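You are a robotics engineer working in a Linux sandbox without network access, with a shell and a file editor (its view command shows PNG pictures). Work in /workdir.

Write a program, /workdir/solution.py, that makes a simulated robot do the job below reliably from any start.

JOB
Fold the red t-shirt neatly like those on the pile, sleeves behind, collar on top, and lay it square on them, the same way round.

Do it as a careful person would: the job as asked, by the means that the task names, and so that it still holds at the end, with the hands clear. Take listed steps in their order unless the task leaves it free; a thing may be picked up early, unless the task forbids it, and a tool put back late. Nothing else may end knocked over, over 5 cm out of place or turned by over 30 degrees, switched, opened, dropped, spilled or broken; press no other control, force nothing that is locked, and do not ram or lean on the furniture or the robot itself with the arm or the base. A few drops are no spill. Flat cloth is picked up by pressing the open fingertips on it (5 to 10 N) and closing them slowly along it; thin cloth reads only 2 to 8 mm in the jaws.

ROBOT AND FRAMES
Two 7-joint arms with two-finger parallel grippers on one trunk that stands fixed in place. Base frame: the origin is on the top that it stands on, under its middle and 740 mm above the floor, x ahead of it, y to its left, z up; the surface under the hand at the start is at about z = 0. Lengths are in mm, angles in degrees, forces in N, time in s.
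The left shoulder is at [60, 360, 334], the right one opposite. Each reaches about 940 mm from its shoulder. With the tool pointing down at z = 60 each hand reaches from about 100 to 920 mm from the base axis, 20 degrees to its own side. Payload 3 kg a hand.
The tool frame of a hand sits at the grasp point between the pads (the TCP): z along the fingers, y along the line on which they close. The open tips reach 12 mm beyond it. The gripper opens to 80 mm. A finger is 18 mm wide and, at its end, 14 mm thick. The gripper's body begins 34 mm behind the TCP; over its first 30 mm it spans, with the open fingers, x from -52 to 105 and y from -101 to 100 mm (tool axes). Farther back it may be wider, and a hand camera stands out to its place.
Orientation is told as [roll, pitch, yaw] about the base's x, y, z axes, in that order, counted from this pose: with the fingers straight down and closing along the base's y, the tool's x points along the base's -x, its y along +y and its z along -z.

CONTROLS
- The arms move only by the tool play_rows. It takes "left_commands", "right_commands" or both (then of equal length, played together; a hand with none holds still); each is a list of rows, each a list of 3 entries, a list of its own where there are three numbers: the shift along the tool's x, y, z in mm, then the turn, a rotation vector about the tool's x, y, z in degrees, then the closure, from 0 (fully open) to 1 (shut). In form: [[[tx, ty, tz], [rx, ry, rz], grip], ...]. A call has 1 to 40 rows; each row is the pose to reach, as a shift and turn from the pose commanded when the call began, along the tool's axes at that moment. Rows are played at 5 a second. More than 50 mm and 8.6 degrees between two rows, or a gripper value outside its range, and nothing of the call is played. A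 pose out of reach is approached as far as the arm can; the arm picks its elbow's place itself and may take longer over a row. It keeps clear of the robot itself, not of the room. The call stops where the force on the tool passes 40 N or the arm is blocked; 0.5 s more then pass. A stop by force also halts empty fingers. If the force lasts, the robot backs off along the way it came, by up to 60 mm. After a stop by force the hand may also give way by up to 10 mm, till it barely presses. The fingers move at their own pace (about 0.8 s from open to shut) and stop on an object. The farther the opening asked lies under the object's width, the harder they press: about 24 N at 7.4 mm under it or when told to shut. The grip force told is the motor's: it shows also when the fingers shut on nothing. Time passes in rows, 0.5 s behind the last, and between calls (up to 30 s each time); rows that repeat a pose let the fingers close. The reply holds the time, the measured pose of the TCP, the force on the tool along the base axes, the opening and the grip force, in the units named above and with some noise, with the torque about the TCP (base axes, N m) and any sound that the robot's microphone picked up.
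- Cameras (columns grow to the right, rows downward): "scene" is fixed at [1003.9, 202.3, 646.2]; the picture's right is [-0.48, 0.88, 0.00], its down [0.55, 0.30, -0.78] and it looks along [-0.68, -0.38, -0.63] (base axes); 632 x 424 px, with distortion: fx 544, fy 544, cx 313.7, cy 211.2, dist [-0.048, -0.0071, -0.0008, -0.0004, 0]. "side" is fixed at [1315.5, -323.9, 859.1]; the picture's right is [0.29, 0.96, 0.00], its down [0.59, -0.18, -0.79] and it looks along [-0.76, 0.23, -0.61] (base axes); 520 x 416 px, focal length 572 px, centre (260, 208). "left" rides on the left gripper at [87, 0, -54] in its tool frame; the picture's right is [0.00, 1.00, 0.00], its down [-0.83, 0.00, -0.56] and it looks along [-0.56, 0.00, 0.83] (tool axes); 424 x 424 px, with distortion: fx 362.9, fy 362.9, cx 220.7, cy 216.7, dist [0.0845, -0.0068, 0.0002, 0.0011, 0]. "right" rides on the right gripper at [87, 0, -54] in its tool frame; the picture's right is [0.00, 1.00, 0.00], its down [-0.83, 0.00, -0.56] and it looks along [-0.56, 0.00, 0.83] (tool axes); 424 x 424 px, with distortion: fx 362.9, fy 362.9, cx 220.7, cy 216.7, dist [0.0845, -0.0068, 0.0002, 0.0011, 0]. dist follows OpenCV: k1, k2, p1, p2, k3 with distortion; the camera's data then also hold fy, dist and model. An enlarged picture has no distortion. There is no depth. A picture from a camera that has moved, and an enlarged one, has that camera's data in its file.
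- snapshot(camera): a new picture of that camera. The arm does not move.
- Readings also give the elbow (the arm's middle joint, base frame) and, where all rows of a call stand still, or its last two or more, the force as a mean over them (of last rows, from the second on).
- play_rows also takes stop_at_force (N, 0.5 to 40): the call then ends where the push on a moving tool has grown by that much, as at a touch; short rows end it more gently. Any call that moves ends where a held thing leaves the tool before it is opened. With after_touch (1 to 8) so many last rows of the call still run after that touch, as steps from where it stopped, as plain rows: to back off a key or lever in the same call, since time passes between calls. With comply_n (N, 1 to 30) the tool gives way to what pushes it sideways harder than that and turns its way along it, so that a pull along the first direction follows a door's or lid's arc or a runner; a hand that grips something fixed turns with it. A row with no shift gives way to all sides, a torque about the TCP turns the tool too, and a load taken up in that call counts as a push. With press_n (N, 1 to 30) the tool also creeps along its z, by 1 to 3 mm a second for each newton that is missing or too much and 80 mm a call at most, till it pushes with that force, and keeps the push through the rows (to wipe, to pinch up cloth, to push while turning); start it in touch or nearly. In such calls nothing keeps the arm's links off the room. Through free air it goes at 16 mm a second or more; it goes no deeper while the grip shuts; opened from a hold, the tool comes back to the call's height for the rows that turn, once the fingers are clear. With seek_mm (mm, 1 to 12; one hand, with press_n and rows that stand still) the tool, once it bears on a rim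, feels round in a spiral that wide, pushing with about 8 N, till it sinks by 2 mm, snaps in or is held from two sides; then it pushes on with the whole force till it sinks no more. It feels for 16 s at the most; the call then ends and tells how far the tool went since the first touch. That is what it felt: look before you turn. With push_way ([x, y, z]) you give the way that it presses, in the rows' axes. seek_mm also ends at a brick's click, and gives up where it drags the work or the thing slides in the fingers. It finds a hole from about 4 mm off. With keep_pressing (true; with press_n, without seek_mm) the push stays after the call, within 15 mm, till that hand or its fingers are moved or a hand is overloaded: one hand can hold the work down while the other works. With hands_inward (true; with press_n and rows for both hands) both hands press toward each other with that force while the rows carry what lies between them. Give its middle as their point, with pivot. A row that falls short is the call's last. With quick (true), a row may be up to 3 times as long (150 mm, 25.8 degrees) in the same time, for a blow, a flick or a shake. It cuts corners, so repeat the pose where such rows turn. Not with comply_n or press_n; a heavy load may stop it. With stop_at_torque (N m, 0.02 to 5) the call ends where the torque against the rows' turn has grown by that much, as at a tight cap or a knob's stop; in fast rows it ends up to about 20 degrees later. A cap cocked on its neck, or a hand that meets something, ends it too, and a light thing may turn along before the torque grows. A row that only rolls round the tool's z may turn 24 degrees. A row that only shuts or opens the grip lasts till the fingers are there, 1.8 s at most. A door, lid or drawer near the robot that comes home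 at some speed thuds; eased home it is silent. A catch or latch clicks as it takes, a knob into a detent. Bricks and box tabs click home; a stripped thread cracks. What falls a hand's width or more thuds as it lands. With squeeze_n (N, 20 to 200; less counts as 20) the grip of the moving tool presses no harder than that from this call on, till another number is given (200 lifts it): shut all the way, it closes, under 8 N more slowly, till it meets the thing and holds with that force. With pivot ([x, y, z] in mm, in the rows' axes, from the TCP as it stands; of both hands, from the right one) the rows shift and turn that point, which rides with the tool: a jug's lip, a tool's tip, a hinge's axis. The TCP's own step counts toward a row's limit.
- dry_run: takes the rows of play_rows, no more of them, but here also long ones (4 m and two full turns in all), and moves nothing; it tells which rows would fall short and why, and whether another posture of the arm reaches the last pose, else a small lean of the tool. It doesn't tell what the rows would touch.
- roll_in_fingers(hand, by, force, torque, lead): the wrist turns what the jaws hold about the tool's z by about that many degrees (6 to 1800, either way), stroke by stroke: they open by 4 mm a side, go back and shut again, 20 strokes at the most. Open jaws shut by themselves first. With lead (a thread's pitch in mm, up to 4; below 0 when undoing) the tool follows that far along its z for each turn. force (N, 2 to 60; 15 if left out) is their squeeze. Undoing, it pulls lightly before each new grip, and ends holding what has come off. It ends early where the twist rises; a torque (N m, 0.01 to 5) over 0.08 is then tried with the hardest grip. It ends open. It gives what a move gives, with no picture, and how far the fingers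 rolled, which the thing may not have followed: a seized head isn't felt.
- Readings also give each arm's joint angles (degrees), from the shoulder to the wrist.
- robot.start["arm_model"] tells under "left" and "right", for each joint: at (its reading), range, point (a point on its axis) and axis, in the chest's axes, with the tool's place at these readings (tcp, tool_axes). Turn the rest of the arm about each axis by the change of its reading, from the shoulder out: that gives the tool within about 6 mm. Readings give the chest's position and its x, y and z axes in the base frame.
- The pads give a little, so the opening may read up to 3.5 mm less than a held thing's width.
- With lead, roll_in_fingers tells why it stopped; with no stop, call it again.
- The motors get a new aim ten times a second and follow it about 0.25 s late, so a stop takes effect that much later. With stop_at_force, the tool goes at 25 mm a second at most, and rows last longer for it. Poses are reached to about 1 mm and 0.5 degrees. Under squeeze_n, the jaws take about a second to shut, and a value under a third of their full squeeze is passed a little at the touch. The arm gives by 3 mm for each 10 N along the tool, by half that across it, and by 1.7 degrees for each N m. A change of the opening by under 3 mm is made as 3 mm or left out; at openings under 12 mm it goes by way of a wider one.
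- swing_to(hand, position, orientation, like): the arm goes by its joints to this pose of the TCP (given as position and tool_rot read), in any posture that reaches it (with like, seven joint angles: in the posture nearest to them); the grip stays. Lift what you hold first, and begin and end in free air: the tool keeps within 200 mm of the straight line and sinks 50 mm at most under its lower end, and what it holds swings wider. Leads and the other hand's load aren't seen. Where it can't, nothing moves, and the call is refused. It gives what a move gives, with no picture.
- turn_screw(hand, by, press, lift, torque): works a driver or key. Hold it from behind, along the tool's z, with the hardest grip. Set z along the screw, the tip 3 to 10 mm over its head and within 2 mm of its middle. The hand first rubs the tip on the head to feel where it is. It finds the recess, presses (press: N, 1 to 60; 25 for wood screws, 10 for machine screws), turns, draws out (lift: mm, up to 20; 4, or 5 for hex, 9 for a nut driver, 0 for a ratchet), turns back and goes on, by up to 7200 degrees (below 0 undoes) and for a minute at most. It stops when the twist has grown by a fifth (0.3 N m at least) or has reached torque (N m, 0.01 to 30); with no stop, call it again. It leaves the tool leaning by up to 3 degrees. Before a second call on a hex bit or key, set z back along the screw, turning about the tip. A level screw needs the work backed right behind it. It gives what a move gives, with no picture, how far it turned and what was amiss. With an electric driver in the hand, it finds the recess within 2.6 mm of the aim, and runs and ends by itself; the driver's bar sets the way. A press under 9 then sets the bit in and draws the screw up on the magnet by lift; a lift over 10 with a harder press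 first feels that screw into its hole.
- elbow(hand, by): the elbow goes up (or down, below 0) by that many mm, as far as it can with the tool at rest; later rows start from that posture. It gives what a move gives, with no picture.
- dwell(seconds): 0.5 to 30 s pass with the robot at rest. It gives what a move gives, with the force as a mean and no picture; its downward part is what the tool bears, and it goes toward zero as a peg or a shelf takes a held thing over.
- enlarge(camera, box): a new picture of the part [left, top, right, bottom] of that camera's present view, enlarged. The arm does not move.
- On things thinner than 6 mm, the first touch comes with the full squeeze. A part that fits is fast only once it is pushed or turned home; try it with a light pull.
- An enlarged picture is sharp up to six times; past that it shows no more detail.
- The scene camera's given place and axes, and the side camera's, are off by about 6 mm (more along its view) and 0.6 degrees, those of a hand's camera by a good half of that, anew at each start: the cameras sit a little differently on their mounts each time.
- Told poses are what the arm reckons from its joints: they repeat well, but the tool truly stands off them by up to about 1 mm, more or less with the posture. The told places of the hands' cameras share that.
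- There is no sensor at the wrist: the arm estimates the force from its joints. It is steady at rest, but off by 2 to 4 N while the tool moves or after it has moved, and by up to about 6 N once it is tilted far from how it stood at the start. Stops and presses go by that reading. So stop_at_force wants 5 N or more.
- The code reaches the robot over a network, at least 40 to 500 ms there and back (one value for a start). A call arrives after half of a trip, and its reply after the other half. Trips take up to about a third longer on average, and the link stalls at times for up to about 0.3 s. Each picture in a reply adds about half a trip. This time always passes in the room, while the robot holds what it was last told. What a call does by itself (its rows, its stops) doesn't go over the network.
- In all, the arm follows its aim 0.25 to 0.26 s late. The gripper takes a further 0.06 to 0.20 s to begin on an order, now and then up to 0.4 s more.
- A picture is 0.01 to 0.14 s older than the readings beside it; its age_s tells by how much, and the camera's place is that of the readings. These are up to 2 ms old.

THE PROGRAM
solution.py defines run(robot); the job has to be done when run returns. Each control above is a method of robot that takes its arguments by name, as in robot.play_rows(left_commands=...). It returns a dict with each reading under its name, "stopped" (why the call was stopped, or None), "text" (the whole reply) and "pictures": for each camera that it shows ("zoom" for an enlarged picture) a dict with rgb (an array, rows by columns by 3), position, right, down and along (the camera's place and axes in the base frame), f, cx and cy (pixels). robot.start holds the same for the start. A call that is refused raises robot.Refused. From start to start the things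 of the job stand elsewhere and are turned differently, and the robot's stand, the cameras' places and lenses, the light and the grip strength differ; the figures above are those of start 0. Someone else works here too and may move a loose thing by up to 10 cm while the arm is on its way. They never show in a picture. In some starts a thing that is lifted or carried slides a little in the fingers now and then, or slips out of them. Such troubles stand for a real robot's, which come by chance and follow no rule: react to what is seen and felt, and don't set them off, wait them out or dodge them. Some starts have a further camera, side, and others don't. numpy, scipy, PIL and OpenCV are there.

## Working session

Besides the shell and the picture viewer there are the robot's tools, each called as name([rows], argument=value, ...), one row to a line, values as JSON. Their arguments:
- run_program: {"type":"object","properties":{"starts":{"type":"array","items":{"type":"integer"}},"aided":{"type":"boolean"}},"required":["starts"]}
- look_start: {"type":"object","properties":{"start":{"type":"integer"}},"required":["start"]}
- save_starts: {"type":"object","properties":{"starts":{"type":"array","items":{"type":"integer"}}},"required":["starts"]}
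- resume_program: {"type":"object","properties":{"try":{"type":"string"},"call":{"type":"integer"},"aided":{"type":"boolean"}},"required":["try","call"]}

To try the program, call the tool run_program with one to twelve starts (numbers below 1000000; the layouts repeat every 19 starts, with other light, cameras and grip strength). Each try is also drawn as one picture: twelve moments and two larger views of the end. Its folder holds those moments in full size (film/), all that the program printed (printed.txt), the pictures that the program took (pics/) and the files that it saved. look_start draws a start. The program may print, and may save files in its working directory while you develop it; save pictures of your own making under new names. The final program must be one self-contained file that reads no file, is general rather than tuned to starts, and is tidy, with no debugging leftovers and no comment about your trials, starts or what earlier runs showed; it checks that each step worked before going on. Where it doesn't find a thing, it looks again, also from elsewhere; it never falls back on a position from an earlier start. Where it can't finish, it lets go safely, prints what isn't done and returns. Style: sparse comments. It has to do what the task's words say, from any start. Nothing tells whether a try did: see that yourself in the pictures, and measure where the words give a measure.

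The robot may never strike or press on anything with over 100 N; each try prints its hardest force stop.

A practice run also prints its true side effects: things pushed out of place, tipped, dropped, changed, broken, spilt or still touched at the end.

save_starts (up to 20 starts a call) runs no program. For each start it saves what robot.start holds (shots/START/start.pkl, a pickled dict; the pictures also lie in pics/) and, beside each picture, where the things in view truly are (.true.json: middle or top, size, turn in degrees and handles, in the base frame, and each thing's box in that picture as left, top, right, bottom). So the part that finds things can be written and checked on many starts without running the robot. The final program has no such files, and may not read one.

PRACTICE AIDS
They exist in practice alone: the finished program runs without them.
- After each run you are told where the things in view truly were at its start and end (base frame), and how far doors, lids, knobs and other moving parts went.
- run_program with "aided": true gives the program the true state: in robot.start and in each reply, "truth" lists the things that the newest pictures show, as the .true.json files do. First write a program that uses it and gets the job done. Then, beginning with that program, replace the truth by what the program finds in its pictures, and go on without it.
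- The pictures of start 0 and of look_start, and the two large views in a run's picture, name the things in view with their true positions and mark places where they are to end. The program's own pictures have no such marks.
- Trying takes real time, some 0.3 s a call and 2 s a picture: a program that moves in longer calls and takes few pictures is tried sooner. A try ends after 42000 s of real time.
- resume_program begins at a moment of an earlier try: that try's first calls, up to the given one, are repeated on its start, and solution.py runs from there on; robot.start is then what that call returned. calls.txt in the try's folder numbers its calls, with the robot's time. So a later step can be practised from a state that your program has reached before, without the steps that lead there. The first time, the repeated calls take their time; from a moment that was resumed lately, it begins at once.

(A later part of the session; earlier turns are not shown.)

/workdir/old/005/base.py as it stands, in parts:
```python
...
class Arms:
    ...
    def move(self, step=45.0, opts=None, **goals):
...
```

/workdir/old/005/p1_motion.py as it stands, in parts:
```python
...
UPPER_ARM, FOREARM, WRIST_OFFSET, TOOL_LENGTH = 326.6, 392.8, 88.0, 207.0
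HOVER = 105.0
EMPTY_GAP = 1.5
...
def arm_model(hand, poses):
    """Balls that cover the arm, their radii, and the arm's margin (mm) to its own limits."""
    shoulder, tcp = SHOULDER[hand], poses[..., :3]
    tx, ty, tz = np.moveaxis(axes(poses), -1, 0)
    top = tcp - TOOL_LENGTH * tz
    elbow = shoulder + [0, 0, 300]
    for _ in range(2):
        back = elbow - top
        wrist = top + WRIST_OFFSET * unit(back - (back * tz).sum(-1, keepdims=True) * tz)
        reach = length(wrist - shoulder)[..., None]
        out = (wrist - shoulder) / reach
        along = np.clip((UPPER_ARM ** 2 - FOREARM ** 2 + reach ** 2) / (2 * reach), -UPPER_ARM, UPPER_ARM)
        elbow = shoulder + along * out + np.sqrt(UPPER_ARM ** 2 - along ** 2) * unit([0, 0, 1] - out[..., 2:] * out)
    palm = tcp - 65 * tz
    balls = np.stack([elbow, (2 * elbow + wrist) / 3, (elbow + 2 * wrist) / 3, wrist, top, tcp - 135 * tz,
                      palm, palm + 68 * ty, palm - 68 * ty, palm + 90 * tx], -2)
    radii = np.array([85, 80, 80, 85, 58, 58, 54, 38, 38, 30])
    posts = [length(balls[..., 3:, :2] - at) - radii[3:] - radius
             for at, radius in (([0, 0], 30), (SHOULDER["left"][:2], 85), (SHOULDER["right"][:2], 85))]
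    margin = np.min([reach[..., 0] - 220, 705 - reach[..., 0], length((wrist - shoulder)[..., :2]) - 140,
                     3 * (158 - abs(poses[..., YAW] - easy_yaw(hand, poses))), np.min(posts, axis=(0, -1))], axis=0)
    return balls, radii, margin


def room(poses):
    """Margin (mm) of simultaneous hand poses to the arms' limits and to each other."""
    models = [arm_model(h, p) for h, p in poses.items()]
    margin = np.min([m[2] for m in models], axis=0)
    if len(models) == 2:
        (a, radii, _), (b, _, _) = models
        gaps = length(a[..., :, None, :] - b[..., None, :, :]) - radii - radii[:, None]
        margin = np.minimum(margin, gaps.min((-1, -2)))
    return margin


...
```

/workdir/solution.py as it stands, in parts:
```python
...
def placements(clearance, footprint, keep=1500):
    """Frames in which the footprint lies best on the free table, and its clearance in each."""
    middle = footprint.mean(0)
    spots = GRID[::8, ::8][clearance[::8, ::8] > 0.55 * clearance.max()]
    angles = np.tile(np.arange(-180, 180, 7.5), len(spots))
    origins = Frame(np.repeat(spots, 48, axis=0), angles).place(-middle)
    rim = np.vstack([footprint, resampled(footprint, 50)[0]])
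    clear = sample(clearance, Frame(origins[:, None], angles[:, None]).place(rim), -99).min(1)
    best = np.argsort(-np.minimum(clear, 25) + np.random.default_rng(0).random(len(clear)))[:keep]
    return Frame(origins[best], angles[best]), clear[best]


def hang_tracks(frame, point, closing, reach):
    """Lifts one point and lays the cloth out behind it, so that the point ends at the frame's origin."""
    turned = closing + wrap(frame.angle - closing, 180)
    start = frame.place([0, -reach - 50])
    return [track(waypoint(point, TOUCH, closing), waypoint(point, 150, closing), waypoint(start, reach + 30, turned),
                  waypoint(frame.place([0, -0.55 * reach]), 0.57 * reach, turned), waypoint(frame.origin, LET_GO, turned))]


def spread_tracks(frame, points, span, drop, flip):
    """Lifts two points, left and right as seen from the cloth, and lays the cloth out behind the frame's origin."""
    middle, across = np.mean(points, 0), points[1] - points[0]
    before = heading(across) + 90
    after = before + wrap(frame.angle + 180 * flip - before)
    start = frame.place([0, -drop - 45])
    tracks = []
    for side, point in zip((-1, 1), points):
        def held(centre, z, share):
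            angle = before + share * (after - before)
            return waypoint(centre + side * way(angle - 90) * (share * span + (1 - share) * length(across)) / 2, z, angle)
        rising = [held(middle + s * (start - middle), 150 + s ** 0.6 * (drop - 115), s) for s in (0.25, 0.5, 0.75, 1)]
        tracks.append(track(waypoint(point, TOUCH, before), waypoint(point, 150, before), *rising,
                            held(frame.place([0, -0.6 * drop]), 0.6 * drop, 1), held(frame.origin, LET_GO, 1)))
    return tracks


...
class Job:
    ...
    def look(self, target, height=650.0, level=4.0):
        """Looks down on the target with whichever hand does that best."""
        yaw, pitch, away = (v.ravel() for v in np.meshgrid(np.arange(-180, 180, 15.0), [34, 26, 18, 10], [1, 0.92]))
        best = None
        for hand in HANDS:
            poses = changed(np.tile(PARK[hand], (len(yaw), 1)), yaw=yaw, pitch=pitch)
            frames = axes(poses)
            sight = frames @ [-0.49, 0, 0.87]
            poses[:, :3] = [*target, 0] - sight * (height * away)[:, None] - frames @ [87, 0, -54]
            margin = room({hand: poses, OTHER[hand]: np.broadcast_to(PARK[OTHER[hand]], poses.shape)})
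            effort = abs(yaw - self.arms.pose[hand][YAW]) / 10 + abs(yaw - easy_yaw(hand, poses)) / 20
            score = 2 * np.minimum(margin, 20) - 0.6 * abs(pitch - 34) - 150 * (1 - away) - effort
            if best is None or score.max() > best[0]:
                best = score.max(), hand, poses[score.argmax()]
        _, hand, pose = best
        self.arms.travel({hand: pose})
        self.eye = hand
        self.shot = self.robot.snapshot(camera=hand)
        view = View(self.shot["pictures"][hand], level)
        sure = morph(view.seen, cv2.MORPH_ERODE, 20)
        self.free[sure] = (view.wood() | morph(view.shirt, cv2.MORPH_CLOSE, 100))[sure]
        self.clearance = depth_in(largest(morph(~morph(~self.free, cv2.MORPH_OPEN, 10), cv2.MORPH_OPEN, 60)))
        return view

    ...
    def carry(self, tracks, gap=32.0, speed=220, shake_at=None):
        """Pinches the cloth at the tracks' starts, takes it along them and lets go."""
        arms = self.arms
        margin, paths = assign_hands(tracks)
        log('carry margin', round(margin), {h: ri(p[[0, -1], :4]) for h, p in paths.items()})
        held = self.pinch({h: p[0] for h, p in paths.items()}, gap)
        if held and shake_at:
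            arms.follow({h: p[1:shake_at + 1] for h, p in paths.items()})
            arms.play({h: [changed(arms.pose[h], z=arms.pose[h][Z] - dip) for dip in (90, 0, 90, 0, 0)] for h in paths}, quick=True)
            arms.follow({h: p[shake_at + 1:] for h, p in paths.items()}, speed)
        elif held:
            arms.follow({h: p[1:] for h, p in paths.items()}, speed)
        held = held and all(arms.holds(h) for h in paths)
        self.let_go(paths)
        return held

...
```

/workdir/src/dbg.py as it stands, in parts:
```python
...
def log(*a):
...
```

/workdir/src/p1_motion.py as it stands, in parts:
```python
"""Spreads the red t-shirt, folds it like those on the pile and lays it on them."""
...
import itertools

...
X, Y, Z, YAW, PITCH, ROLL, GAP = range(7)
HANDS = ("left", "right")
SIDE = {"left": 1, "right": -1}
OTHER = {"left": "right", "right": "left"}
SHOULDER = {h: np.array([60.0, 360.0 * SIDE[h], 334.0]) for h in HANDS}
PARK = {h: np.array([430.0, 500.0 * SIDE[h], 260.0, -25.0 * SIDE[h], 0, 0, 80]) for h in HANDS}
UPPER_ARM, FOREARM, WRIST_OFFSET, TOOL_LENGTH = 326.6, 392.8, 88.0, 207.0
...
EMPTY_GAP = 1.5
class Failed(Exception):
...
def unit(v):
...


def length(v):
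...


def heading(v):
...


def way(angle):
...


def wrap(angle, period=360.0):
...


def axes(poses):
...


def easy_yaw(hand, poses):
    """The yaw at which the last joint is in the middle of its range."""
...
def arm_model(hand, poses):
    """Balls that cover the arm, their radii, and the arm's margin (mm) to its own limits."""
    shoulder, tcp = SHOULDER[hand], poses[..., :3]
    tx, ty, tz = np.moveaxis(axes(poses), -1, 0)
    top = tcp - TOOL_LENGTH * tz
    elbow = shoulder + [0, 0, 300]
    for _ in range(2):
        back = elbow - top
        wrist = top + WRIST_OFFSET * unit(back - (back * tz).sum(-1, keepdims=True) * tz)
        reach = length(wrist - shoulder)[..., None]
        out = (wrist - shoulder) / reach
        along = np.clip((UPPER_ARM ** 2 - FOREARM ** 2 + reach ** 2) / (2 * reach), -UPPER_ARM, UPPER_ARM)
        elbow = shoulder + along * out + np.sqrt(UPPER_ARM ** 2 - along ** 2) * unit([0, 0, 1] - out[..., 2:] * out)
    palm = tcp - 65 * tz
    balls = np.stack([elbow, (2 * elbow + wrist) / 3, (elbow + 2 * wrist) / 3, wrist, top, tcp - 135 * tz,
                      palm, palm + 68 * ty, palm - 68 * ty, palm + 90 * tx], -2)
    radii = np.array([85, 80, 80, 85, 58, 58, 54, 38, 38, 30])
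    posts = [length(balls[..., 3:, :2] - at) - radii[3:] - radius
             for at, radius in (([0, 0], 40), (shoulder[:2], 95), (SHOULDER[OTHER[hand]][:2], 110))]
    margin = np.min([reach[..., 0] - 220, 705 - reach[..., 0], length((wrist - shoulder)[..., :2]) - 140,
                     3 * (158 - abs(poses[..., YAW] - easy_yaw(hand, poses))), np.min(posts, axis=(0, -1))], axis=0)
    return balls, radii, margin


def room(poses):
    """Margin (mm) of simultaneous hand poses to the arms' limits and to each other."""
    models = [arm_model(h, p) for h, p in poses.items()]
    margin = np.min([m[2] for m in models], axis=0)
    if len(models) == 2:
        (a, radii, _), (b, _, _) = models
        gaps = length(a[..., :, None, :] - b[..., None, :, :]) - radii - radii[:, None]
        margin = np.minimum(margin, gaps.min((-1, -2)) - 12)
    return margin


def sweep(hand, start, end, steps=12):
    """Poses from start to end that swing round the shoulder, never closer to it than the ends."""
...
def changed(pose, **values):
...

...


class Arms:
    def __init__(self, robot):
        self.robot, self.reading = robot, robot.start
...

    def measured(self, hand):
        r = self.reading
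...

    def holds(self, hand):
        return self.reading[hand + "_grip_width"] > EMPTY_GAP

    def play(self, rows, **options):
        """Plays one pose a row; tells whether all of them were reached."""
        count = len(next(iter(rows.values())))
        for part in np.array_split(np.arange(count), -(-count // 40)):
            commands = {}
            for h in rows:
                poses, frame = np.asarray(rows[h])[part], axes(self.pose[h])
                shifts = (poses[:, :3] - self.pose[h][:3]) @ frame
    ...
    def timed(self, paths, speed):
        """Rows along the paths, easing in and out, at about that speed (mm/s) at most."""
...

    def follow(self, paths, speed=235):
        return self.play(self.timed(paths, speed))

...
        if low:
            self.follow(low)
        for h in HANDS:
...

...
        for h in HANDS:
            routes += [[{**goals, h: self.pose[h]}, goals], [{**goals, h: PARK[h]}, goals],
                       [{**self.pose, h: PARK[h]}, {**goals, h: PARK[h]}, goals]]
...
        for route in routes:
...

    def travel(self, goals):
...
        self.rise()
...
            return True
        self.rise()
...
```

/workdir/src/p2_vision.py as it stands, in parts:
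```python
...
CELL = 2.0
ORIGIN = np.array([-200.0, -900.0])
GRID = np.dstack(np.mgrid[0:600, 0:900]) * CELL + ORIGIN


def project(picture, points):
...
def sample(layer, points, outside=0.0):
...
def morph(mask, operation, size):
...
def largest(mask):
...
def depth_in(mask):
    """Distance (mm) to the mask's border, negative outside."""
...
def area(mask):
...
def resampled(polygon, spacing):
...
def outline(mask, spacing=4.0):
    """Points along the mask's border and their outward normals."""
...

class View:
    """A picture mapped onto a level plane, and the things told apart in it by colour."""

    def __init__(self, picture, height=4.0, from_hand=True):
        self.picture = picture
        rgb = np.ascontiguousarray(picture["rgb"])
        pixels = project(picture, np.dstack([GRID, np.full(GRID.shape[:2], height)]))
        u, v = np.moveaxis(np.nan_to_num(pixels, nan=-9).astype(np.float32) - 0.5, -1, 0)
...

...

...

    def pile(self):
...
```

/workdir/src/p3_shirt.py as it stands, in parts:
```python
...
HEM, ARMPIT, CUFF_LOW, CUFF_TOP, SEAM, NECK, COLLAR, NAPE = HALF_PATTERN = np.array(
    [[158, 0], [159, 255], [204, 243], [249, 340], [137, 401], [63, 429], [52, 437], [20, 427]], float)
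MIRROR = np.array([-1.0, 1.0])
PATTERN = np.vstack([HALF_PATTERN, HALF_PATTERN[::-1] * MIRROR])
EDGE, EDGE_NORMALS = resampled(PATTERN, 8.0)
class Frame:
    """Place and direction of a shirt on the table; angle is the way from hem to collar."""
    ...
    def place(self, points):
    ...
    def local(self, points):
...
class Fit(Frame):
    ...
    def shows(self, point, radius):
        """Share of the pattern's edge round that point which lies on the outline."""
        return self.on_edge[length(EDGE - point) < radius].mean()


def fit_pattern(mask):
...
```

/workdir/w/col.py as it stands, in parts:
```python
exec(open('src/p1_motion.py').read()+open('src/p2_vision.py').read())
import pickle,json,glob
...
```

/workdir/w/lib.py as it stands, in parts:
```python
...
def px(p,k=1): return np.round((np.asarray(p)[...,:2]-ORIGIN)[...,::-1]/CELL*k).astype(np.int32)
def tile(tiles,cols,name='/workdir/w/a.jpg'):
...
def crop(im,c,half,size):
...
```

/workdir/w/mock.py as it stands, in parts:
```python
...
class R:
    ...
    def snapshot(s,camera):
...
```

```bash
cd /workdir; mkdir -p old/005 && cp src/*.py old/005/ && rm -f src/base.py src/vis.py
python3 - <<'E'
s=open('src/p1_motion.py').read()
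s=s.replace("HOVER = 105.0","HOVER = 100.0")
s=s.replace("""(([0, 0], 30), (SHOULDER["left"][:2], 85), (SHOULDER["right"][:2], 85))]""","""(([0, 0], 40), (shoulder[:2], 95), (SHOULDER[OTHER[hand]][:2], 110))]""")
s=s.replace("gaps.min((-1, -2)))","gaps.min((-1, -2)) - 12)")
s=s.replace('''class Arms:
    def __init__(self, robot):
        self.robot, self.reading = robot, robot.start
        self.pose = {}
        for h in HANDS:
            pose = self.measured(h)
            pose[YAW] = easy_yaw(h, pose) + wrap(pose[YAW] - easy_yaw(h, pose))
            self.pose[h] = pose

    def measured(self, hand):
        r = self.reading
        return np.array([*r[hand + "_position"], *r[hand + "_tool_rot"][::-1], r[hand + "_grip_width"]], float)
''','''def leaned(hand, poses):
    """Tips the tool about its closing line where that eases a pose too near to the shoulder or too far from it."""
    out = poses[..., :2] - SHOULDER[hand][:2]
    reach = np.hypot(length(out) - WRIST_OFFSET, poses[..., Z] + TOOL_LENGTH - SHOULDER[hand][Z])
    wanted = np.maximum(345 - length(out), 0) - np.maximum(reach - 675, 0)
    effect = (unit(out) * way(poses[..., YAW])).sum(-1)
    lean = np.degrees(wanted * effect / (effect ** 2 + 0.15) / TOOL_LENGTH)
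    return changed(poses, pitch=np.clip(poses[..., PITCH] + lean, -10, 22))


class Arms:
    def __init__(self, robot):
        self.robot, self.reading = robot, robot.start
        self.pose = {h: self.measured(h) for h in HANDS}

    def measured(self, hand):
        r = self.reading
        pose = np.array([*r[hand + "_position"], *r[hand + "_tool_rot"][::-1], r[hand + "_grip_width"]], float)
        return changed(pose, yaw=easy_yaw(hand, pose) + wrap(pose[YAW] - easy_yaw(hand, pose)))
''')
i=s.index("    def follow(self")
s=s[:i]+'''    def follow(self, paths, speed=235):
        return self.play(self.timed(paths, speed))

    def rise(self):
        """Lifts the hands off the table, and an elbow that has drifted sideways."""
        low = {h: [changed(p, z=HOVER)] for h, p in self.pose.items() if p[Z] < HOVER - 12}
        if low:
            self.follow(low)
        for h in HANDS:
            if length(arm_model(h, self.pose[h])[0][0] - self.reading[h + "_elbow"]) > 70:
                with contextlib.suppress(self.robot.Refused):
                    self.reading = self.robot.elbow(hand=h, by=150)

    def route(self, goals):
        """Paths to the goals, in the order that keeps the arms farthest apart."""
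        routes = [[goals], [PARK, goals]]
        for h in HANDS:
            routes += [[{**goals, h: self.pose[h]}, goals], [{**goals, h: PARK[h]}, goals],
                       [{**self.pose, h: PARK[h]}, {**goals, h: PARK[h]}, goals]]
        options = []
        for route in routes:
            paths = {h: np.vstack([sweep(h, a[h], b[h]) for a, b in zip([self.pose] + route, route)]) for h in HANDS}
            options.append((min(room(paths).min(), 25) - 5 * len(route), paths))
        return max(options, key=lambda option: option[0])[1]

    def travel(self, goals):
        """Takes the empty hands to the goals and parks a hand that has none."""
        goals = {**PARK, **goals}
        self.rise()
        if self.follow(self.route(goals)):
            return True
        self.rise()
        for h in sorted(HANDS, key=lambda h: length(self.pose[h][:2] - PARK[h][:2])):
            with contextlib.suppress(self.robot.Refused):
                self.reading = self.robot.swing_to(hand=h, position=PARK[h][:3].tolist(), orientation=[0, 0, PARK[h][YAW]],
                                                   like=(PARK_JOINTS * [SIDE[h], 1, 1, 1, 1, 1, 1]).tolist())
                self.pose[h] = self.measured(h)
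        return self.follow(self.route(goals))
'''
s=s.replace("import itertools","import contextlib\nimport itertools")
open('src/p1_motion.py','w').write(s)
E
python3 - <<'E'
import json
for l in open('/workdir/runs/005_start0/full.jsonl'):
    r=json.loads(l)
    if r['n'] in (27,53): print(r['left_position'],r['left_joint angles'],r['right_position'],r['right_joint angles'])
E
cat w/mock.py w/tplan.py
```

```text
[429.8, 500.5, 259.9] [-1.0, -22.0, -20.0, 152.0, -9.9, 49.3, -38.2] [395.8, -198.9, 105.3] [-1.7, 0.2, 27.2, 161.1, -0.4, 18.8, 6.6]
[378.4, -121.4, 553.7] [71.7, 12.8, -4.0, 72.2, -31.4, 106.9, -73.6] [429.4, -500.6, 261.0] [-68.5, -30.6, 47.9, 151.0, 27.7, 53.8, -66.9]
# kinematic stand-in for the robot: catches crashes and refused rows only
import os,pickle,json,sys,glob,numpy as np,cv2
os.makedirs('/tmp/m_start0',exist_ok=True)
G={}; exec(open('/workdir/solution.py').read(),G); os.chdir('/tmp/m_start0'); G['LOG']=open('log.txt','w')
from scipy.spatial.transform import Rotation as Ro
H={'__name__':'x'}; exec(open('/workdir/w/tplan.py').read(),H)
free=H['freemap'](np.array([0,0]),0)
class R:
    Refused=RuntimeError
    def __init__(s):
        s.start=pickle.load(open('/workdir/shots/0/start.pkl','rb')); s.r=dict(s.start); s.k=0
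        s.start['truth']=json.load(open('/workdir/shots/0/pics/000_scene.true.json'))['things']; s.r['pictures']={}
        s.files=['004_start5/o01_lay1','004_start14/o02_lay2','004_start3/o02_lay3','004_start23/o03_lay3']
    def play_rows(s,**kw):
        for h in('left','right'):
            rows=kw.get(h+'_commands')
            if not rows: continue
            assert len(rows)<=40
            P=np.array([[0,0,0]]+[r[0] for r in rows]); Q=Ro.from_rotvec([[0,0,0]]+[r[1] for r in rows],degrees=True)
            k=3 if kw.get('quick') else 1
            assert np.linalg.norm(np.diff(P,axis=0),axis=1).max()<=50*k and np.degrees((Q[:-1].inv()*Q[1:]).magnitude()).max()<=8.6*k
            R0=Ro.from_euler('xyz',s.r[h+'_tool_rot'],degrees=True).as_matrix()*[-1,1,-1]
            s.r[h+'_position']=(s.r[h+'_position']+R0@P[-1]).round(1).tolist()
            s.r[h+'_tool_rot']=Ro.from_matrix(R0@Q[-1].as_matrix()*[-1,1,-1]).as_euler('xyz',degrees=True).tolist()
            s.r[h+'_grip_width']=max(3,80*(1-rows[-1][2])); s.r[h+'_ft_force']=[0,0,kw.get('press_n',0)]; n=len(rows)
        s.k+='press_n' in kw
        s.r['clock']=round(s.r['clock']+0.7+n/5,1); return dict(s.r)
    def snapshot(s,camera):
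        h=camera; R0=Ro.from_euler('xyz',s.r[h+'_tool_rot'],degrees=True).as_matrix()*[-1,1,-1]
        p=dict(position=s.r[h+'_position']+R0@[87,0,-54],right=R0@[0,1,0],down=R0@[-.828,0,-.561],along=R0@[-.561,0,.828],f=363.,cx=212.,cy=212.)
        im=np.where(free[...,None],[200,150,100],[150,140,130]).astype(np.uint8)
        if s.k<len(s.files):
            f='/workdir/runs/'+s.files[s.k]; o=cv2.imread(f+'_raw.png')[::2,::2,::-1]; t=json.load(open(f+'.json'))
            m=o[...,0]>1.9*o[...,1].astype(float); im[50:600,50:850][m]=o[m]
        else:
            F=G['Frame']([230,0],0); cv2.fillPoly(im,[H['px'](F.place(G['PATTERN']))],(170,70,60))
            t=dict(name='red t',own_corners=F.place([[150,0],[-150,0],[-250,340],[250,340]]).tolist(),neck=F.place([0,428]).tolist(),lies_open=1,top_z=3)
        v,u=np.mgrid[0:424,0:424]; d=p['along']+((u-212)/363)[...,None]*p['right']+((v-212)/363)[...,None]*p['down']
        q=((p['position'][:2]-d[...,:2]*p['position'][2]/d[...,2:]-G['ORIGIN'])/2).astype(np.float32)
        p['rgb']=cv2.remap(im,q[...,1],q[...,0],1); return {'pictures':{h:p,'zoom':p},'truth':[t]}
    def enlarge(s,camera,box): return s.snapshot(camera)
G['run'](R())
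exec(open('/workdir/w/lib.py').read())
import time
def freemap(o,ang):
    c,s=np.cos(np.radians(ang)),np.sin(np.radians(ang))
    T=GRID@np.array([[c,-s],[s,c]])+o
    x,y=T[...,0],T[...,1]
    box=lambda a,b,c,d:(x>a)&(x<b)&(y>c)&(y<d)
    f=box(-150,735,-630,670)&~box(235,495,-515,-345)&~box(235,495,285,455)&~box(520,713,-563,-333)
    for at,r in(([0,0],50),([60,360],90),([60,-360],90)): f&=length(GRID-at)>r
    return f
if __name__=='__main__':
  for o,ang in [((0,0),0),((0,-100),0),((50,-50),0),((50,100),0),((350,200),45)]:
    cl=depth_in(freemap(np.array(o),ang))
    t=time.time()
    F,c=placements(cl,PATTERN)
    r=folding_room(F,185)
    sc=np.minimum(r,c)
    print(o,time.time()-t,c.min(),c.max())
    for a in range(-180,180,30):
        m=np.where(abs(wrap(F.angle-a))<=15,sc,-999); i=m.argmax()
        if m[i]>-40: print('   ',F.angle[i],F.origin[i].round(),round(r[i]),round(c[i]))
```

```bash
cd /workdir; python3 - <<'E'
s=open('src/p1_motion.py').read()
s=s.replace("like=(PARK_JOINTS * [SIDE[h], 1, 1, 1, 1, 1, 1]).tolist())","like=PARK_JOINTS)")
s=s.replace("UPPER_ARM, FOREARM,","PARK_JOINTS = [-21, -22, 0, 152, 0, 49, -46]\nUPPER_ARM, FOREARM,",1)
open('src/p1_motion.py','w').write(s)

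s=open('src/p2_vision.py').read()
i=s.index("class View:")
s=s[:i]+'''def middle_of(mask):
    return (GRID[mask].min(0) + GRID[mask].max(0)) / 2


def tips(mask):
    """Corners of the outline, and the share of cloth round each (small for a sharp one)."""
    border = outline(mask)[0]
    disc = cv2.getStructuringElement(cv2.MORPH_ELLIPSE, (35, 35)).astype(np.float32)
    fullness = sample(cv2.filter2D(mask.astype(np.float32), -1, disc / disc.sum()), border)
    corner = (fullness == ndimage.minimum_filter1d(fullness, 21, mode="wrap")) & (fullness < max(0.41, fullness.min() + 0.03))
    return border[corner], fullness[corner]


def inward(mask, tip):
    cells = GRID[mask]
    return unit(cells[length(cells - tip) < 45].mean(0) - tip)


class View:
    """A hand camera's picture mapped onto a level plane, and the things told apart in it by colour."""

    def __init__(self, picture, level=4.0):
        self.picture = picture
        rgb = np.ascontiguousarray(picture["rgb"])
        pixels = project(picture, np.dstack([GRID, np.full(GRID.shape[:2], level)]))
        u, v = np.moveaxis(np.nan_to_num(pixels, nan=-9).astype(np.float32) - 0.5, -1, 0)
        self.rgb = cv2.remap(rgb, u, v, cv2.INTER_LINEAR)
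        u, v = u / (rgb.shape[1] - 1), v / (rgb.shape[0] - 1)
        fingers = (v > 0.71) & (abs(u - 0.5) > 0.27)
        self.seen = (u > 0) & (u < 1) & (v > 0) & (v < 1) & ~fingers
        r, g, b = np.moveaxis(np.log(cv2.GaussianBlur(self.rgb.astype(np.float32), (0, 0), 0.6) + 6), -1, 0)
        warm, yellow = r - g, g - b
        red = self.seen & (warm - yellow > 0.27) & (warm > 0.4)
        self.wood = self.seen & ~red & (warm + yellow > 0.43) & (yellow - warm < 0.4)
        cloth = red & morph(largest(morph(red, cv2.MORPH_OPEN, 10)), cv2.MORPH_DILATE, 10)
        self.motif = morph(morph(cloth, cv2.MORPH_CLOSE, 110) & self.seen & ~red & ~self.wood, cv2.MORPH_OPEN, 6)
        self.shirt = ndimage.binary_fill_holes(morph(cloth | self.motif, cv2.MORPH_CLOSE, 6))
        cool = self.seen & (warm < -0.04) & ~self.shirt
        self.pile = ndimage.binary_fill_holes(largest(morph(cool, cv2.MORPH_OPEN, 22)))

    def shows_all(self, mask):
        return area(mask) > LEAST_AREA and self.seen[morph(mask, cv2.MORPH_DILATE, 10)].all()

    def face_up(self):
        return area(self.motif & (depth_in(self.shirt) > 30)) > 500
'''
s=s.replace("GRID = np.dstack(np.mgrid[0:600, 0:900]) * CELL + ORIGIN\n","GRID = np.dstack(np.mgrid[0:600, 0:900]) * CELL + ORIGIN\nLEAST_AREA = 8000.0\n")
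open('src/p2_vision.py','w').write(s)

s=open('src/p3_shirt.py').read()
s=s.replace('''        return self.on_edge[length(EDGE - point) < radius].mean()
''','''        return min(self.on_edge[length(EDGE - np.multiply(point, side)) < radius].mean() for side in (1, MIRROR))

    def shows_hem(self):
        corners = self.shows(HEM, 60)
        return self.shows([0, 0], 100) > 0.5 and corners > 0.7 and self.score > 0.33 or self.shows([158, 90], 80) > 0.8 and self.score > 0.42

    def shows_shoulders(self):
        return self.shows(SEAM, 50) > 0.55 and self.shows([0, NAPE[1]], 70) > 0.55 and self.score > 0.245
''')
s=s.replace('"""Share of the pattern\'s edge round that point which lies on the outline."""','"""Share of the pattern\'s edge round that point, or its mirror image if less, which lies on the outline."""')
s+='''

def sleeve_reach(mask, frame, side):
    cells = frame.local(GRID[mask]) * [side, 1]
    return cells[abs(cells[:, 1] - CUFF_TOP[1]) < 6, 0].max(initial=0)


def lies_flat(mask, fit):
    border = fit.local(outline(mask)[0])
    beyond = np.array([-cv2.pointPolygonTest(PATTERN.astype(np.float32), point, True) for point in border.tolist()])
    return (fit.shows([158, 125], 105) > 0.8 and fit.shows([95, 415], 50) > 0.6
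            and fit.cover[abs(EDGE[:, 0]) < 135].min() > -18 and beyond[abs(border[:, 1] - 300) > 100].max() < 16
            and min(sleeve_reach(mask, fit, side) for side in (1, -1)) > 178)


class Packet(Frame):
    """The rectangle round a folded shirt: the origin is the middle of its folded edge, up leads to the collar."""

    def __init__(self, mask, angle=None):
        cells = GRID[mask]
        _, size, turn = cv2.minAreaRect(cells.astype(np.float32))
        if angle is None:
            angle = turn + 90 * (size[1] > size[0])
            along = cells @ way(angle)
            angle += 180 * ((along > along.max() - 16).sum() > (along < along.min() + 16).sum())
        turned = Frame([0, 0], wrap(angle + wrap(turn - angle, 90)))
        low, high = turned.local(cells).min(0) - CELL / 2, turned.local(cells).max(0) + CELL / 2
        super().__init__(turned.place([(low[0] + high[0]) / 2, low[1]]), turned.angle)
        self.size = high - low
        self.middle = self.place([0, self.size[1] / 2])
        self.corners = self.place(self.size * np.array([[-0.5, 0], [0.5, 0], [0.5, 1], [-0.5, 1]]))
        self.fullness = area(mask) / self.size.prod()
'''
open('src/p3_shirt.py','w').write(s)
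E
cat > src/p4_plan.py <<'E'


# A track lists (x, y, z, heading of the closing line) for one pinch, from above the cloth till it has let go.
TOUCH, LET_GO = 14.0, 20.0


def waypoint(xy, z, closing):
    xy = np.asarray(xy, float)
    return np.stack(np.broadcast_arrays(xy[..., 0], xy[..., 1], z, closing), -1)


def track(*waypoints):
    waypoints = np.broadcast_arrays(*waypoints)
    above = [changed(p, z=np.maximum(HOVER, p[..., Z] + 65)) for p in (waypoints[0], waypoints[-1])]
    return np.stack([above[0], *waypoints, above[1]], -2)


def hand_choices(tracks):
    close = len(tracks) == 2 and length(tracks[0][..., :2] - tracks[1][..., :2]).min() < 200
    for hands in itertools.permutations(HANDS, len(tracks)):
        for turns in itertools.product((-90, 90), repeat=len(tracks)):
            poses, strain = {}, 0
            for hand, turn, path in zip(hands, turns, tracks):
                pose = np.concatenate([path + [0, 0, 0, turn], np.zeros(path.shape[:-1] + (3,))], -1)
                off = (pose[..., YAW] - easy_yaw(hand, pose)).mean(-1)
                pose[..., YAW] += (wrap(off) - off)[..., None]
                poses[hand], strain = leaned(hand, changed(pose, pitch=-8 * close)), strain + abs(wrap(off))
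            margin = room(poses).min(-1)
            yield np.minimum(margin, 40 - strain / 20), poses


def best_room(tracks):
    return np.max([margin for margin, _ in hand_choices(tracks)], axis=0)


def assign_hands(tracks):
    return max(hand_choices(tracks), key=lambda choice: choice[0])


def fold_track(frame, start, shift, last, steps):
    rise = max(0.38 * length(shift), 30)
    closing = frame.angle + heading(shift) - 90
    return track(*(waypoint(frame.place(start + np.array(shift) * (1 - np.cos(t)) / 2),
                            TOUCH + (last - TOUCH) * t / np.pi + rise * np.sin(t), closing)
                   for t in np.linspace(0, np.pi, steps + 1)))


# Closing the fingers draws the cloth toward them by half their opening; the folds allow for that.
def side_fold(frame, side, width, sleeve=200.0, gap=28.0, steps=8):
    return [fold_track(frame, np.array([side * x, y]), [side * (width + gap - 2 * x - 4), 0], 24, steps)
            for x, y in ((HEM[0] - 16, 28), (sleeve - 22, CUFF_TOP[1] - 3))]


def half_fold(frame, width, grip, crease, gap=32.0, steps=8):
    shift = 2 * (crease - grip) - gap * np.sign(crease - grip)
    return [fold_track(frame, np.array([side * (width / 2 - 22), grip]), [0, shift], 34, steps) for side in (-1, 1)]


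def folding_room(frame):
    folds = [side_fold(frame, side, 180, steps=2) for side in (1, -1)] + [half_fold(frame, 180, 20, 210, steps=2)]
    return np.min([best_room(tracks) for tracks in folds], axis=0)


def placements(clearance, footprint, keep=1200):
    """Frames in which the footprint lies best on the free table, and its clearance in each."""
    spots = GRID[::8, ::8][clearance[::8, ::8] > 0.55 * clearance.max()]
    angles = np.tile(np.arange(-180, 180, 7.5), len(spots))
    origins = Frame(np.repeat(spots, 48, axis=0), angles).place(-footprint.mean(0))
    rim = np.vstack([footprint, resampled(footprint, 50)[0]])
    clear = sample(clearance, Frame(origins[:, None], angles[:, None]).place(rim), -99).min(1)
    best = np.argsort(-np.minimum(clear, 25) + np.random.default_rng(0).random(len(clear)))[:keep]
    return Frame(origins[best], angles[best]), clear[best]


def hang_tracks(frame, point, closing, drop, run):
    """Lifts one point and lays the cloth out behind it, so that the point ends at the frame's origin."""
    turned = closing + wrap(frame.angle - closing, 180)
    start = frame.place([0, -run - 20])
    return [track(waypoint(point, TOUCH, closing), waypoint(point, 200, closing), waypoint((point + start) / 2, drop + 20, turned),
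                  waypoint(start, drop + 20, turned), waypoint(frame.place([0, -0.55 * run]), 0.55 * drop, turned),
                  waypoint(frame.origin, LET_GO, turned))]


def spread_tracks(frame, points, drop, run, flip, last=LET_GO):
    """Lifts two points, left and right as seen from the cloth, and lays the cloth out behind the frame's origin."""
    middle, across = np.mean(points, 0), points[1] - points[0]
    before = heading(across) + 90
    after = before + wrap(frame.angle + 180 * flip - before)
    start = frame.place([0, -run - 35])
    tracks = []
    for side, point in zip((-1, 1), points):
        def held(centre, z, share):
            angle = before + share * (after - before)
            return waypoint(centre + side * way(angle - 90) * length(across) / 2, z, angle)
        rising = [held(middle + s * (start - middle), (0.5 + 0.5 * s ** 0.5) * (drop + 35), s) for s in (0, 0.25, 0.5, 0.75, 1)]
        tracks.append(track(waypoint(point, TOUCH, before), *rising,
                            held(frame.place([0, -0.6 * run]), 0.6 * drop + 10, 1), held(frame.origin, last, 1)))
    return tracks


def drag_tracks(packet, pile, inset, landing, lift=120.0):
    """Draws the packet by its folded edge round behind the pile and then up onto it."""
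    turn = wrap(pile.angle - packet.angle)
    tail = packet.place([0, inset + 160])
    entry = pile.place([0, np.clip(pile.local(tail)[1] - 40, 330, 420)])
    waypoints = [waypoint(packet.place([0, inset]), TOUCH, packet.angle)]
    for s in np.linspace(0, 1, 9):
        angle = packet.angle + s * turn
        waypoints.append(waypoint(tail + s * (entry - tail) - 150 * way(angle), lift, angle))
    return [track(*waypoints, waypoint(pile.place([0, landing + 50]), lift, angle),
                  waypoint(pile.place([0, landing]), PILE_TOP + 24, angle))]


def lift_tracks(packet, pile, inset, landing, flip):
    angle = packet.angle + wrap(pile.angle + 180 * flip - packet.angle)
    drop = packet.size[1] - landing
    start = packet.place([0, inset])
    return [track(waypoint(start, TOUCH, packet.angle), waypoint(packet.place([0, inset + 40]), 0.7 * drop, packet.angle),
                  waypoint(packet.place([0, inset + 140]), drop + 60, packet.angle),
                  waypoint(pile.place([0, landing + drop - 10]), drop + PILE_TOP + 45, angle),
                  waypoint(pile.place([0, landing + drop - 10]), drop + PILE_TOP + 16, angle),
                  waypoint(pile.place([0, landing + 0.4 * drop]), 0.6 * drop + PILE_TOP + 16, angle),
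                  waypoint(pile.place([0, landing]), PILE_TOP + 24, angle))]
E
sed -i 's/^TOUCH, LET_GO = 14.0, 20.0/TOUCH, LET_GO, PILE_TOP = 14.0, 20.0, 42.0/' src/p4_plan.py
cat > src/p5_job.py <<'E'


def facing_out(points, mask):
    """The two points in the order left, right as seen from the cloth."""
    points = np.array(points)
    outward = way(heading(points[1] - points[0]) + 90)
    return points if (points[0] - GRID[mask].mean(0)) @ outward > 0 else points[::-1]


class Job:
    hem_inset, hem_gap = 20.0, 30.0

    def __init__(self, robot):
        self.robot, self.arms = robot, Arms(robot)
        self.free, self.known = np.zeros((2,) + GRID.shape[:2], bool)
        self.clearance = self.pile = None
        self.places = {}
        self.history, self.released, self.misses = [], [], 0

    def look(self, target, height=650.0, level=4.0):
        """Looks down on the target with whichever hand does that best."""
        yaw, pitch, away = (v.ravel() for v in np.meshgrid(np.arange(-180, 180, 15.0), [34, 26, 18, 10], [1, 0.92]))
        options = []
        for hand in HANDS:
            poses = changed(np.tile(PARK[hand], (len(yaw), 1)), yaw=yaw, pitch=pitch)
            frames = axes(poses)
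            poses[:, :3] = [*target, 0] - frames @ [-0.49, 0, 0.87] * (height * away)[:, None] - frames @ [87, 0, -54]
            margin = room({hand: poses, OTHER[hand]: np.broadcast_to(PARK[OTHER[hand]], poses.shape)})
            effort = abs(yaw - self.arms.pose[hand][YAW]) / 10 + abs(yaw - easy_yaw(hand, poses)) / 20
            score = np.minimum(margin, 40) - 0.6 * abs(pitch - 34) - 150 * (1 - away) - effort
            options.append((score.max(), hand, poses[score.argmax()]))
        for _, hand, pose in sorted(options, key=lambda option: -option[0]):
            if self.arms.travel({hand: pose}):
                view = View(self.robot.snapshot(camera=hand)["pictures"][hand], level)
                if level < 10:
                    self.map_table(view)
                return view
        raise Failed("the arms cannot get to a place to look from")

    def map_table(self, view):
        sure, covered = morph(view.seen, cv2.MORPH_ERODE, 20), morph(view.shirt, cv2.MORPH_DILATE, 30)
        self.free = np.where(sure & ~covered, view.wood, self.free | sure & ~self.known)
        self.known |= sure
        self.clearance = depth_in(largest(morph(~morph(~self.free, cv2.MORPH_OPEN, 10), cv2.MORPH_OPEN, 60)))

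    def survey(self):
        """Looks over the table for its free part, the shirt and the pile."""
        sizes = {"shirt": LEAST_AREA, "pile": LEAST_AREA}
        self.places = {}
        for count, spot in enumerate(([420, 200], [250, -100], [480, -420], [650, 0], [600, 450], [250, -600], [250, 600])):
            view = self.look(spot)
            for name in sizes:
                mask = getattr(view, name)
                if area(mask) > sizes[name]:
                    sizes[name], self.places[name] = area(mask), middle_of(mask)
            if count >= 2 and len(self.places) == 2:
                return
        raise Failed("the " + " and the ".join(name for name in sizes if name not in self.places) + " cannot be found")

    def find(self, name, height=650.0, level=4.0):
        """A view that shows all of the shirt or the pile."""
        for attempt in range(5):
            view = self.look(self.places[name] + 40 * (attempt > 1) * way(120 * attempt), height if attempt < 2 else 680, level)
            mask = getattr(view, name)
            if area(mask) < LEAST_AREA:
                self.survey()
                continue
            self.places[name] = middle_of(mask)
            if view.shows_all(mask) or attempt == 4:
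                return view
        raise Failed(f"the {name} cannot be found")

    def pinch(self, poses, gap):
        arms = self.arms
        if not arms.play({h: [changed(p, z=p[Z] + up, gap=gap) for up in (62, 42, 28, 19, 13, 9)] for h, p in poses.items()}):
            return False
        for rows in (5, 3, 3):
            arms.play({h: [arms.pose[h]] * rows for h in poses}, press_n=8)
            if arms.reading["stopped"] or all(arms.reading[h + "_ft_force"][Z] > 4.5 for h in poses):
                break
        arms.play({h: [changed(arms.pose[h], gap=gap * share) for share in (0.66, 0.33, 0)]
                   + [changed(arms.pose[h], gap=0, z=arms.pose[h][Z] + 5)] for h in poses})
        return all(arms.holds(h) for h in poses)

    def let_go(self, ahead, gap):
        """Opens so that the finger behind stays where it is, and lifts the hands off."""
        arms, rows = self.arms, {}
        for h, step in ahead.items():
            shift = np.r_[step * gap / 2, np.zeros(5)]
            rows[h] = [changed(arms.pose[h] + share * shift, gap=share * gap, z=arms.pose[h][Z] + up)
                       for share, up in ((0.4, 0), (0.7, 0), (1, 1), (1, 8), (1, 25), (1, 50), (1, 70), (1, 76))]
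        arms.play(rows)

    def carry(self, tracks, gap=32.0, speed=220, shake_at=None):
        """Pinches the cloth at the tracks' starts, takes it along them and lets go."""
        arms, paths = self.arms, assign_hands(tracks)[1]
        if not arms.travel({h: changed(p[0], gap=gap) for h, p in paths.items()}):
            return False
        if not self.pinch({h: p[1] for h, p in paths.items()}, gap):
            self.let_go({h: np.zeros(2) for h in paths}, gap)
            return False
        if shake_at:
            arms.follow({h: p[2:shake_at + 1] for h, p in paths.items()})
            arms.play({h: [changed(arms.pose[h], z=arms.pose[h][Z] - dip) for dip in (80, 0, 80, 0)] for h in paths}, quick=True)
        rest = {h: p[(shake_at or 1) + 1:-1] for h, p in paths.items()}
        done = arms.follow(rest, speed)
        if not done and any(arms.holds(h) and arms.pose[h][Z] > p[-1, Z] + 60 for h, p in rest.items()):
            arms.follow({h: p[-1:] + [0, 0, 15, 0, 0, 0, 0] for h, p in rest.items()}, 150)
        done = done and all(arms.holds(h) for h in paths)
        self.released = [arms.pose[h][:2] for h in paths]
        self.let_go({h: unit(p[-2, :2] - p[-3, :2]) for h, p in paths.items()}, gap)
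        return done

    def choose(self, footprint, makers, afterwards=None):
        """The best of the makers' tracks that lays the footprint on the free table, or None."""
        frames, clear = placements(self.clearance, footprint)
        later = afterwards(frames) if afterwards else clear
        options = []
        for make in makers:
            tracks = make(frames)
            reach = best_room(tracks)
            margins = np.minimum([reach, clear, later], 25)
            effort = abs(tracks[0][:, -1, 3] - tracks[0][:, 0, 3]) / 30
            score = margins.min(0) + 0.3 * margins.mean(0) - effort - 1000 * (reach < 0)
            i = score.argmax()
            frame = Frame(frames.origin[i], frames.angle[i])
            options.append((score[i], margins[:, i].min(), make(frame), frame.place(footprint.mean(0))))
        score, margin, tracks, middle = max(options, key=lambda option: option[0])
        return (tracks, middle, margin) if score > -500 and margin > -20 else None

    def hang(self, mask, tip, drop):
        inside = inward(mask, tip)
        point = tip + (20 + 5 * self.misses + 8 * (not self.history)) * inside
        for run in (drop, drop - 70, drop - 140):
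            footprint = np.array([[0, 20], [100, -160], [90, 90 - run], [0, -run], [-90, 90 - run], [-100, -160]], float)
            both_ends = lambda frame: best_room([track(waypoint(frame.place([0, y]), TOUCH, frame.angle + 90)) for y in (0, 25 - run)])
            for turns in ((0,), (45, -45, 90)):
                makers = [functools.partial(hang_tracks, point=point, closing=heading(inside) + turn + 50 * self.misses, drop=drop, run=run)
                          for turn in turns]
                plan = sample(self.clearance, point, -99) > 5 and self.choose(footprint, makers, both_ends)
                if plan:
                    return plan

    def spread(self, mask, points, drop, foot):
        points = facing_out(points, mask)
        half = length(points[1] - points[0]) / 2 + 10
        if sample(self.clearance, points, -99).min() < 5:
            return None
        for run in (drop, drop - 60, drop - 120):
            footprint = np.array([[half, 15], [foot, -run], [-foot, -run], [-half, 15]])
            plan = self.choose(footprint, [functools.partial(spread_tracks, points=points, drop=drop, run=run, flip=flip) for flip in (0, 1)])
            if plan:
                return plan

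    def spread_tips(self, mask, pair, drop, foot):
        return self.spread(mask, [tip + (22 + 5 * self.misses) * inward(mask, tip) for tip in pair], drop, foot)

    def lay_by_hem(self, view, fit, flips):
        """Holds the shirt by its hem and lays it where it can be folded."""
        cells = fit.local(GRID[view.shirt])
        points = fit.place([[x, cells[abs(cells[:, 0] - x) < 8, 1].min(initial=60) + self.hem_inset + 4 * self.misses] for x in (140, -140)])
        drop = COLLAR[1] - 35
        footprint = [0, 35] - np.clip(PATTERN, [-195, 0], [195, 999])
        makers = [functools.partial(spread_tracks, points=points, drop=drop, run=drop, flip=flip) for flip in flips]
        return self.choose(footprint, makers, lambda frame: folding_room(Frame(frame.place([0, 35]), frame.angle + 180)))

    def unfolding_moves(self, view, fits):
        """Names and plans of the moves that may open the shirt further, the most promising first."""
        mask, history = view.shirt, self.history
        hem = next((fit for fit in fits if fit.shows_hem()), None)
        top = next((fit for fit in fits if fit.shows_shoulders()), None)
        if hem and history[-3:] != ["hem"] * 3:
            yield "hem", self.lay_by_hem(view, hem, [view.face_up()])
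            yield "hem", self.lay_by_hem(view, hem, [not view.face_up()])
        if top and history[-1:] != ["shoulders"]:
            yield "shoulders", self.spread(mask, top.place([(SEAM - [0, 24]) * side for side in (1, MIRROR)]), 380, 160)
        corners, fullness = tips(mask)
        held = [corners[length(corners - point).argmin()] for point in self.released]
        if len(held) == 2 and history[-2:] != ["corners"] * 2:
            away = abs((corners - self.released[0]) @ way(heading(self.released[1] - self.released[0]) + 90))
            border, pairs = outline(mask)[0], []
            for i, j in itertools.combinations(range(len(corners)), 2):
                if 230 < length(corners[i] - corners[j]) < 540 and max(away[i], away[j]) > 0.75 * away.max():
                    beside = (border - corners[i]) @ way(heading(corners[j] - corners[i]) + 90)
                    pairs.append((400 * (fullness[i] + fullness[j]) + 0.5 * min(beside.max(), -beside.min()) - 0.1 * (away[i] + away[j]), i, j))
            for _, i, j in sorted(pairs)[:2]:
                yield "corners", self.spread_tips(mask, corners[[i, j]], 400, 160)
        if len(held) == 1 and history != ["hang"] and history[-2:] != ["loosen"]:
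            far = corners[length(corners - held[0]).argmax()]
            if length(far - held[0]) > 400:
                yield "ends", self.spread_tips(mask, [held[0], far], 340, 110)
        start = held[-1] if held else middle_of(mask)
        for i in np.argsort(150 * fullness - length(corners - start)):
            yield "hang", self.hang(mask, corners[i], 510 if history else 450)

    def unfold(self, moves=16):
        """Opens the shirt till it lies flat and face down where it can be folded."""
        for _ in range(moves):
            view = self.find("shirt")
            fits = fit_pattern(view.shirt)
            if lies_flat(view.shirt, fits[0]) and not view.face_up() and folding_room(fits[0]) > -15:
                return view, fits[0]
            feasible = (move for move in self.unfolding_moves(view, fits) if move[1])
            tried = list(itertools.islice(feasible, 1 + self.misses // 2))
            if not tried:
                raise Failed("the shirt lies out of reach")
            name, (tracks, middle, _) = tried[-1]
            gap = self.hem_gap if name == "hem" else 32 + 14 * (not self.history)
            if self.carry(tracks, min(gap + 8 * self.misses, 60), shake_at=None if name == "hem" else 3 if name == "hang" else 5):
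                self.history.append(name)
                self.places["shirt"], self.misses = middle, 0
            else:
                self.misses = (self.misses + 1) % 6
        raise Failed("the shirt could not be spread out")

    def fold_sides(self, view, fit, width):
        for side in (1, -1):
            if not self.carry(side_fold(fit, side, width, sleeve_reach(view.shirt, fit, side)), 28, 120):
                raise Failed("side")
            view = self.find("shirt", 560, 8)
            fit = min(fit_pattern(view.shirt)[:10], key=lambda other: length(other.place(PATTERN) - fit.place(PATTERN)).mean() - 200 * other.score)
        return view, fit
E
python3 - <<'E'
s=open('/workdir/src/p1_motion.py').read()
s=s.replace("import contextlib\n","import contextlib\nimport functools\n")
open('/workdir/src/p1_motion.py','w').write(s)
s=open('/workdir/src/p5_job.py').read()
s=s.replace(''' and history[-2:] != ["loosen"]''','')
open('/workdir/src/p5_job.py','w').write(s)
E
cat > w/t4.py <<'E'
exec(open('/workdir/w/lib.py').read())
import time
T=[]
class RB: start=pickle.load(open('/workdir/shots/0/start.pkl','rb'))
def released(s,k):
    L=open(f'/workdir/runs/005_start{s}/log.txt').read().split('== look')[k-1]
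    m=re.search(r'carry margin \S+ (.*)',L)
    return [np.array(v[1][:2],float) for v in eval(m.group(1)).values()] if m else []
for s,k,h in [(0,4,[]),(2,4,[]),(2,5,['hang']),(2,6,['hang']*2),(10,6,['hang']*2),(11,7,['hang']*2),(1,7,['ends']),(3,8,['ends']),(4,8,['ends']),(5,8,['ends']),(6,7,['ends']),(7,7,['ends']),(7,9,['ends']),(8,7,['ends']),(0,7,['shoulders']),(4,11,['hem'])]:
    j=Job(RB)
    for i in (1,2,3,k): v=View(look('005',s,i)['pic']); j.map_table(v)
    j.history=h; j.released=released(s,k)
    t=time.time()
    for name,plan in j.unfolding_moves(v,fit_pattern(v.shirt)):
        print(s,k,name,plan and round(plan[2]),round(time.time()-t,1),v.face_up())
        if plan: break
    im=v.rgb[:,:,::-1].copy(); im[j.clearance<0]//=2; im[v.motif]=(255,0,255)
    for c in tips(v.shirt)[0]: cv2.circle(im,tuple(map(int,px(c))),2,(0,255,255),-1)
    for tr in plan[0]:
        cv2.polylines(im,[px(tr)],False,(255,255,255),1); cv2.circle(im,tuple(map(int,px(tr[0]))),5,(0,255,0),1)
    im=crop(im,[400,-50],420,420); cv2.putText(im,f'{s} {k} {name}',(5,20),0,.6,(255,255,255),2); T.append(im)
tile(T,4)
E
python3 w/t4.py
```

```text
0 4 hang 25 0.7 False
2 4 hang 25 0.7 False
2 5 hang 25 0.8 False
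2 6 ends None 6.5 False
2 6 hang None 9.5 False
2 6 hang None 12.4 False
2 6 hang 15 13.4 False
10 6 ends 0 4.0 False
11 7 ends 16 2.1 False
1 7 corners 25 2.1 False
3 8 corners 25 2.0 False
4 8 corners 25 2.0 True
5 8 corners 25 2.1 False
6 7 corners None 6.0 True
6 7 corners 23 7.9 True
7 7 corners None 5.6 False
7 7 corners 25 7.4 False
7 9 corners 25 1.9 True
8 7 corners None 5.4 False
8 7 corners None 10.9 False
8 7 hang 25 11.3 False
0 7 hem 24 2.2 False
4 11 corners 25 2.0 False
```

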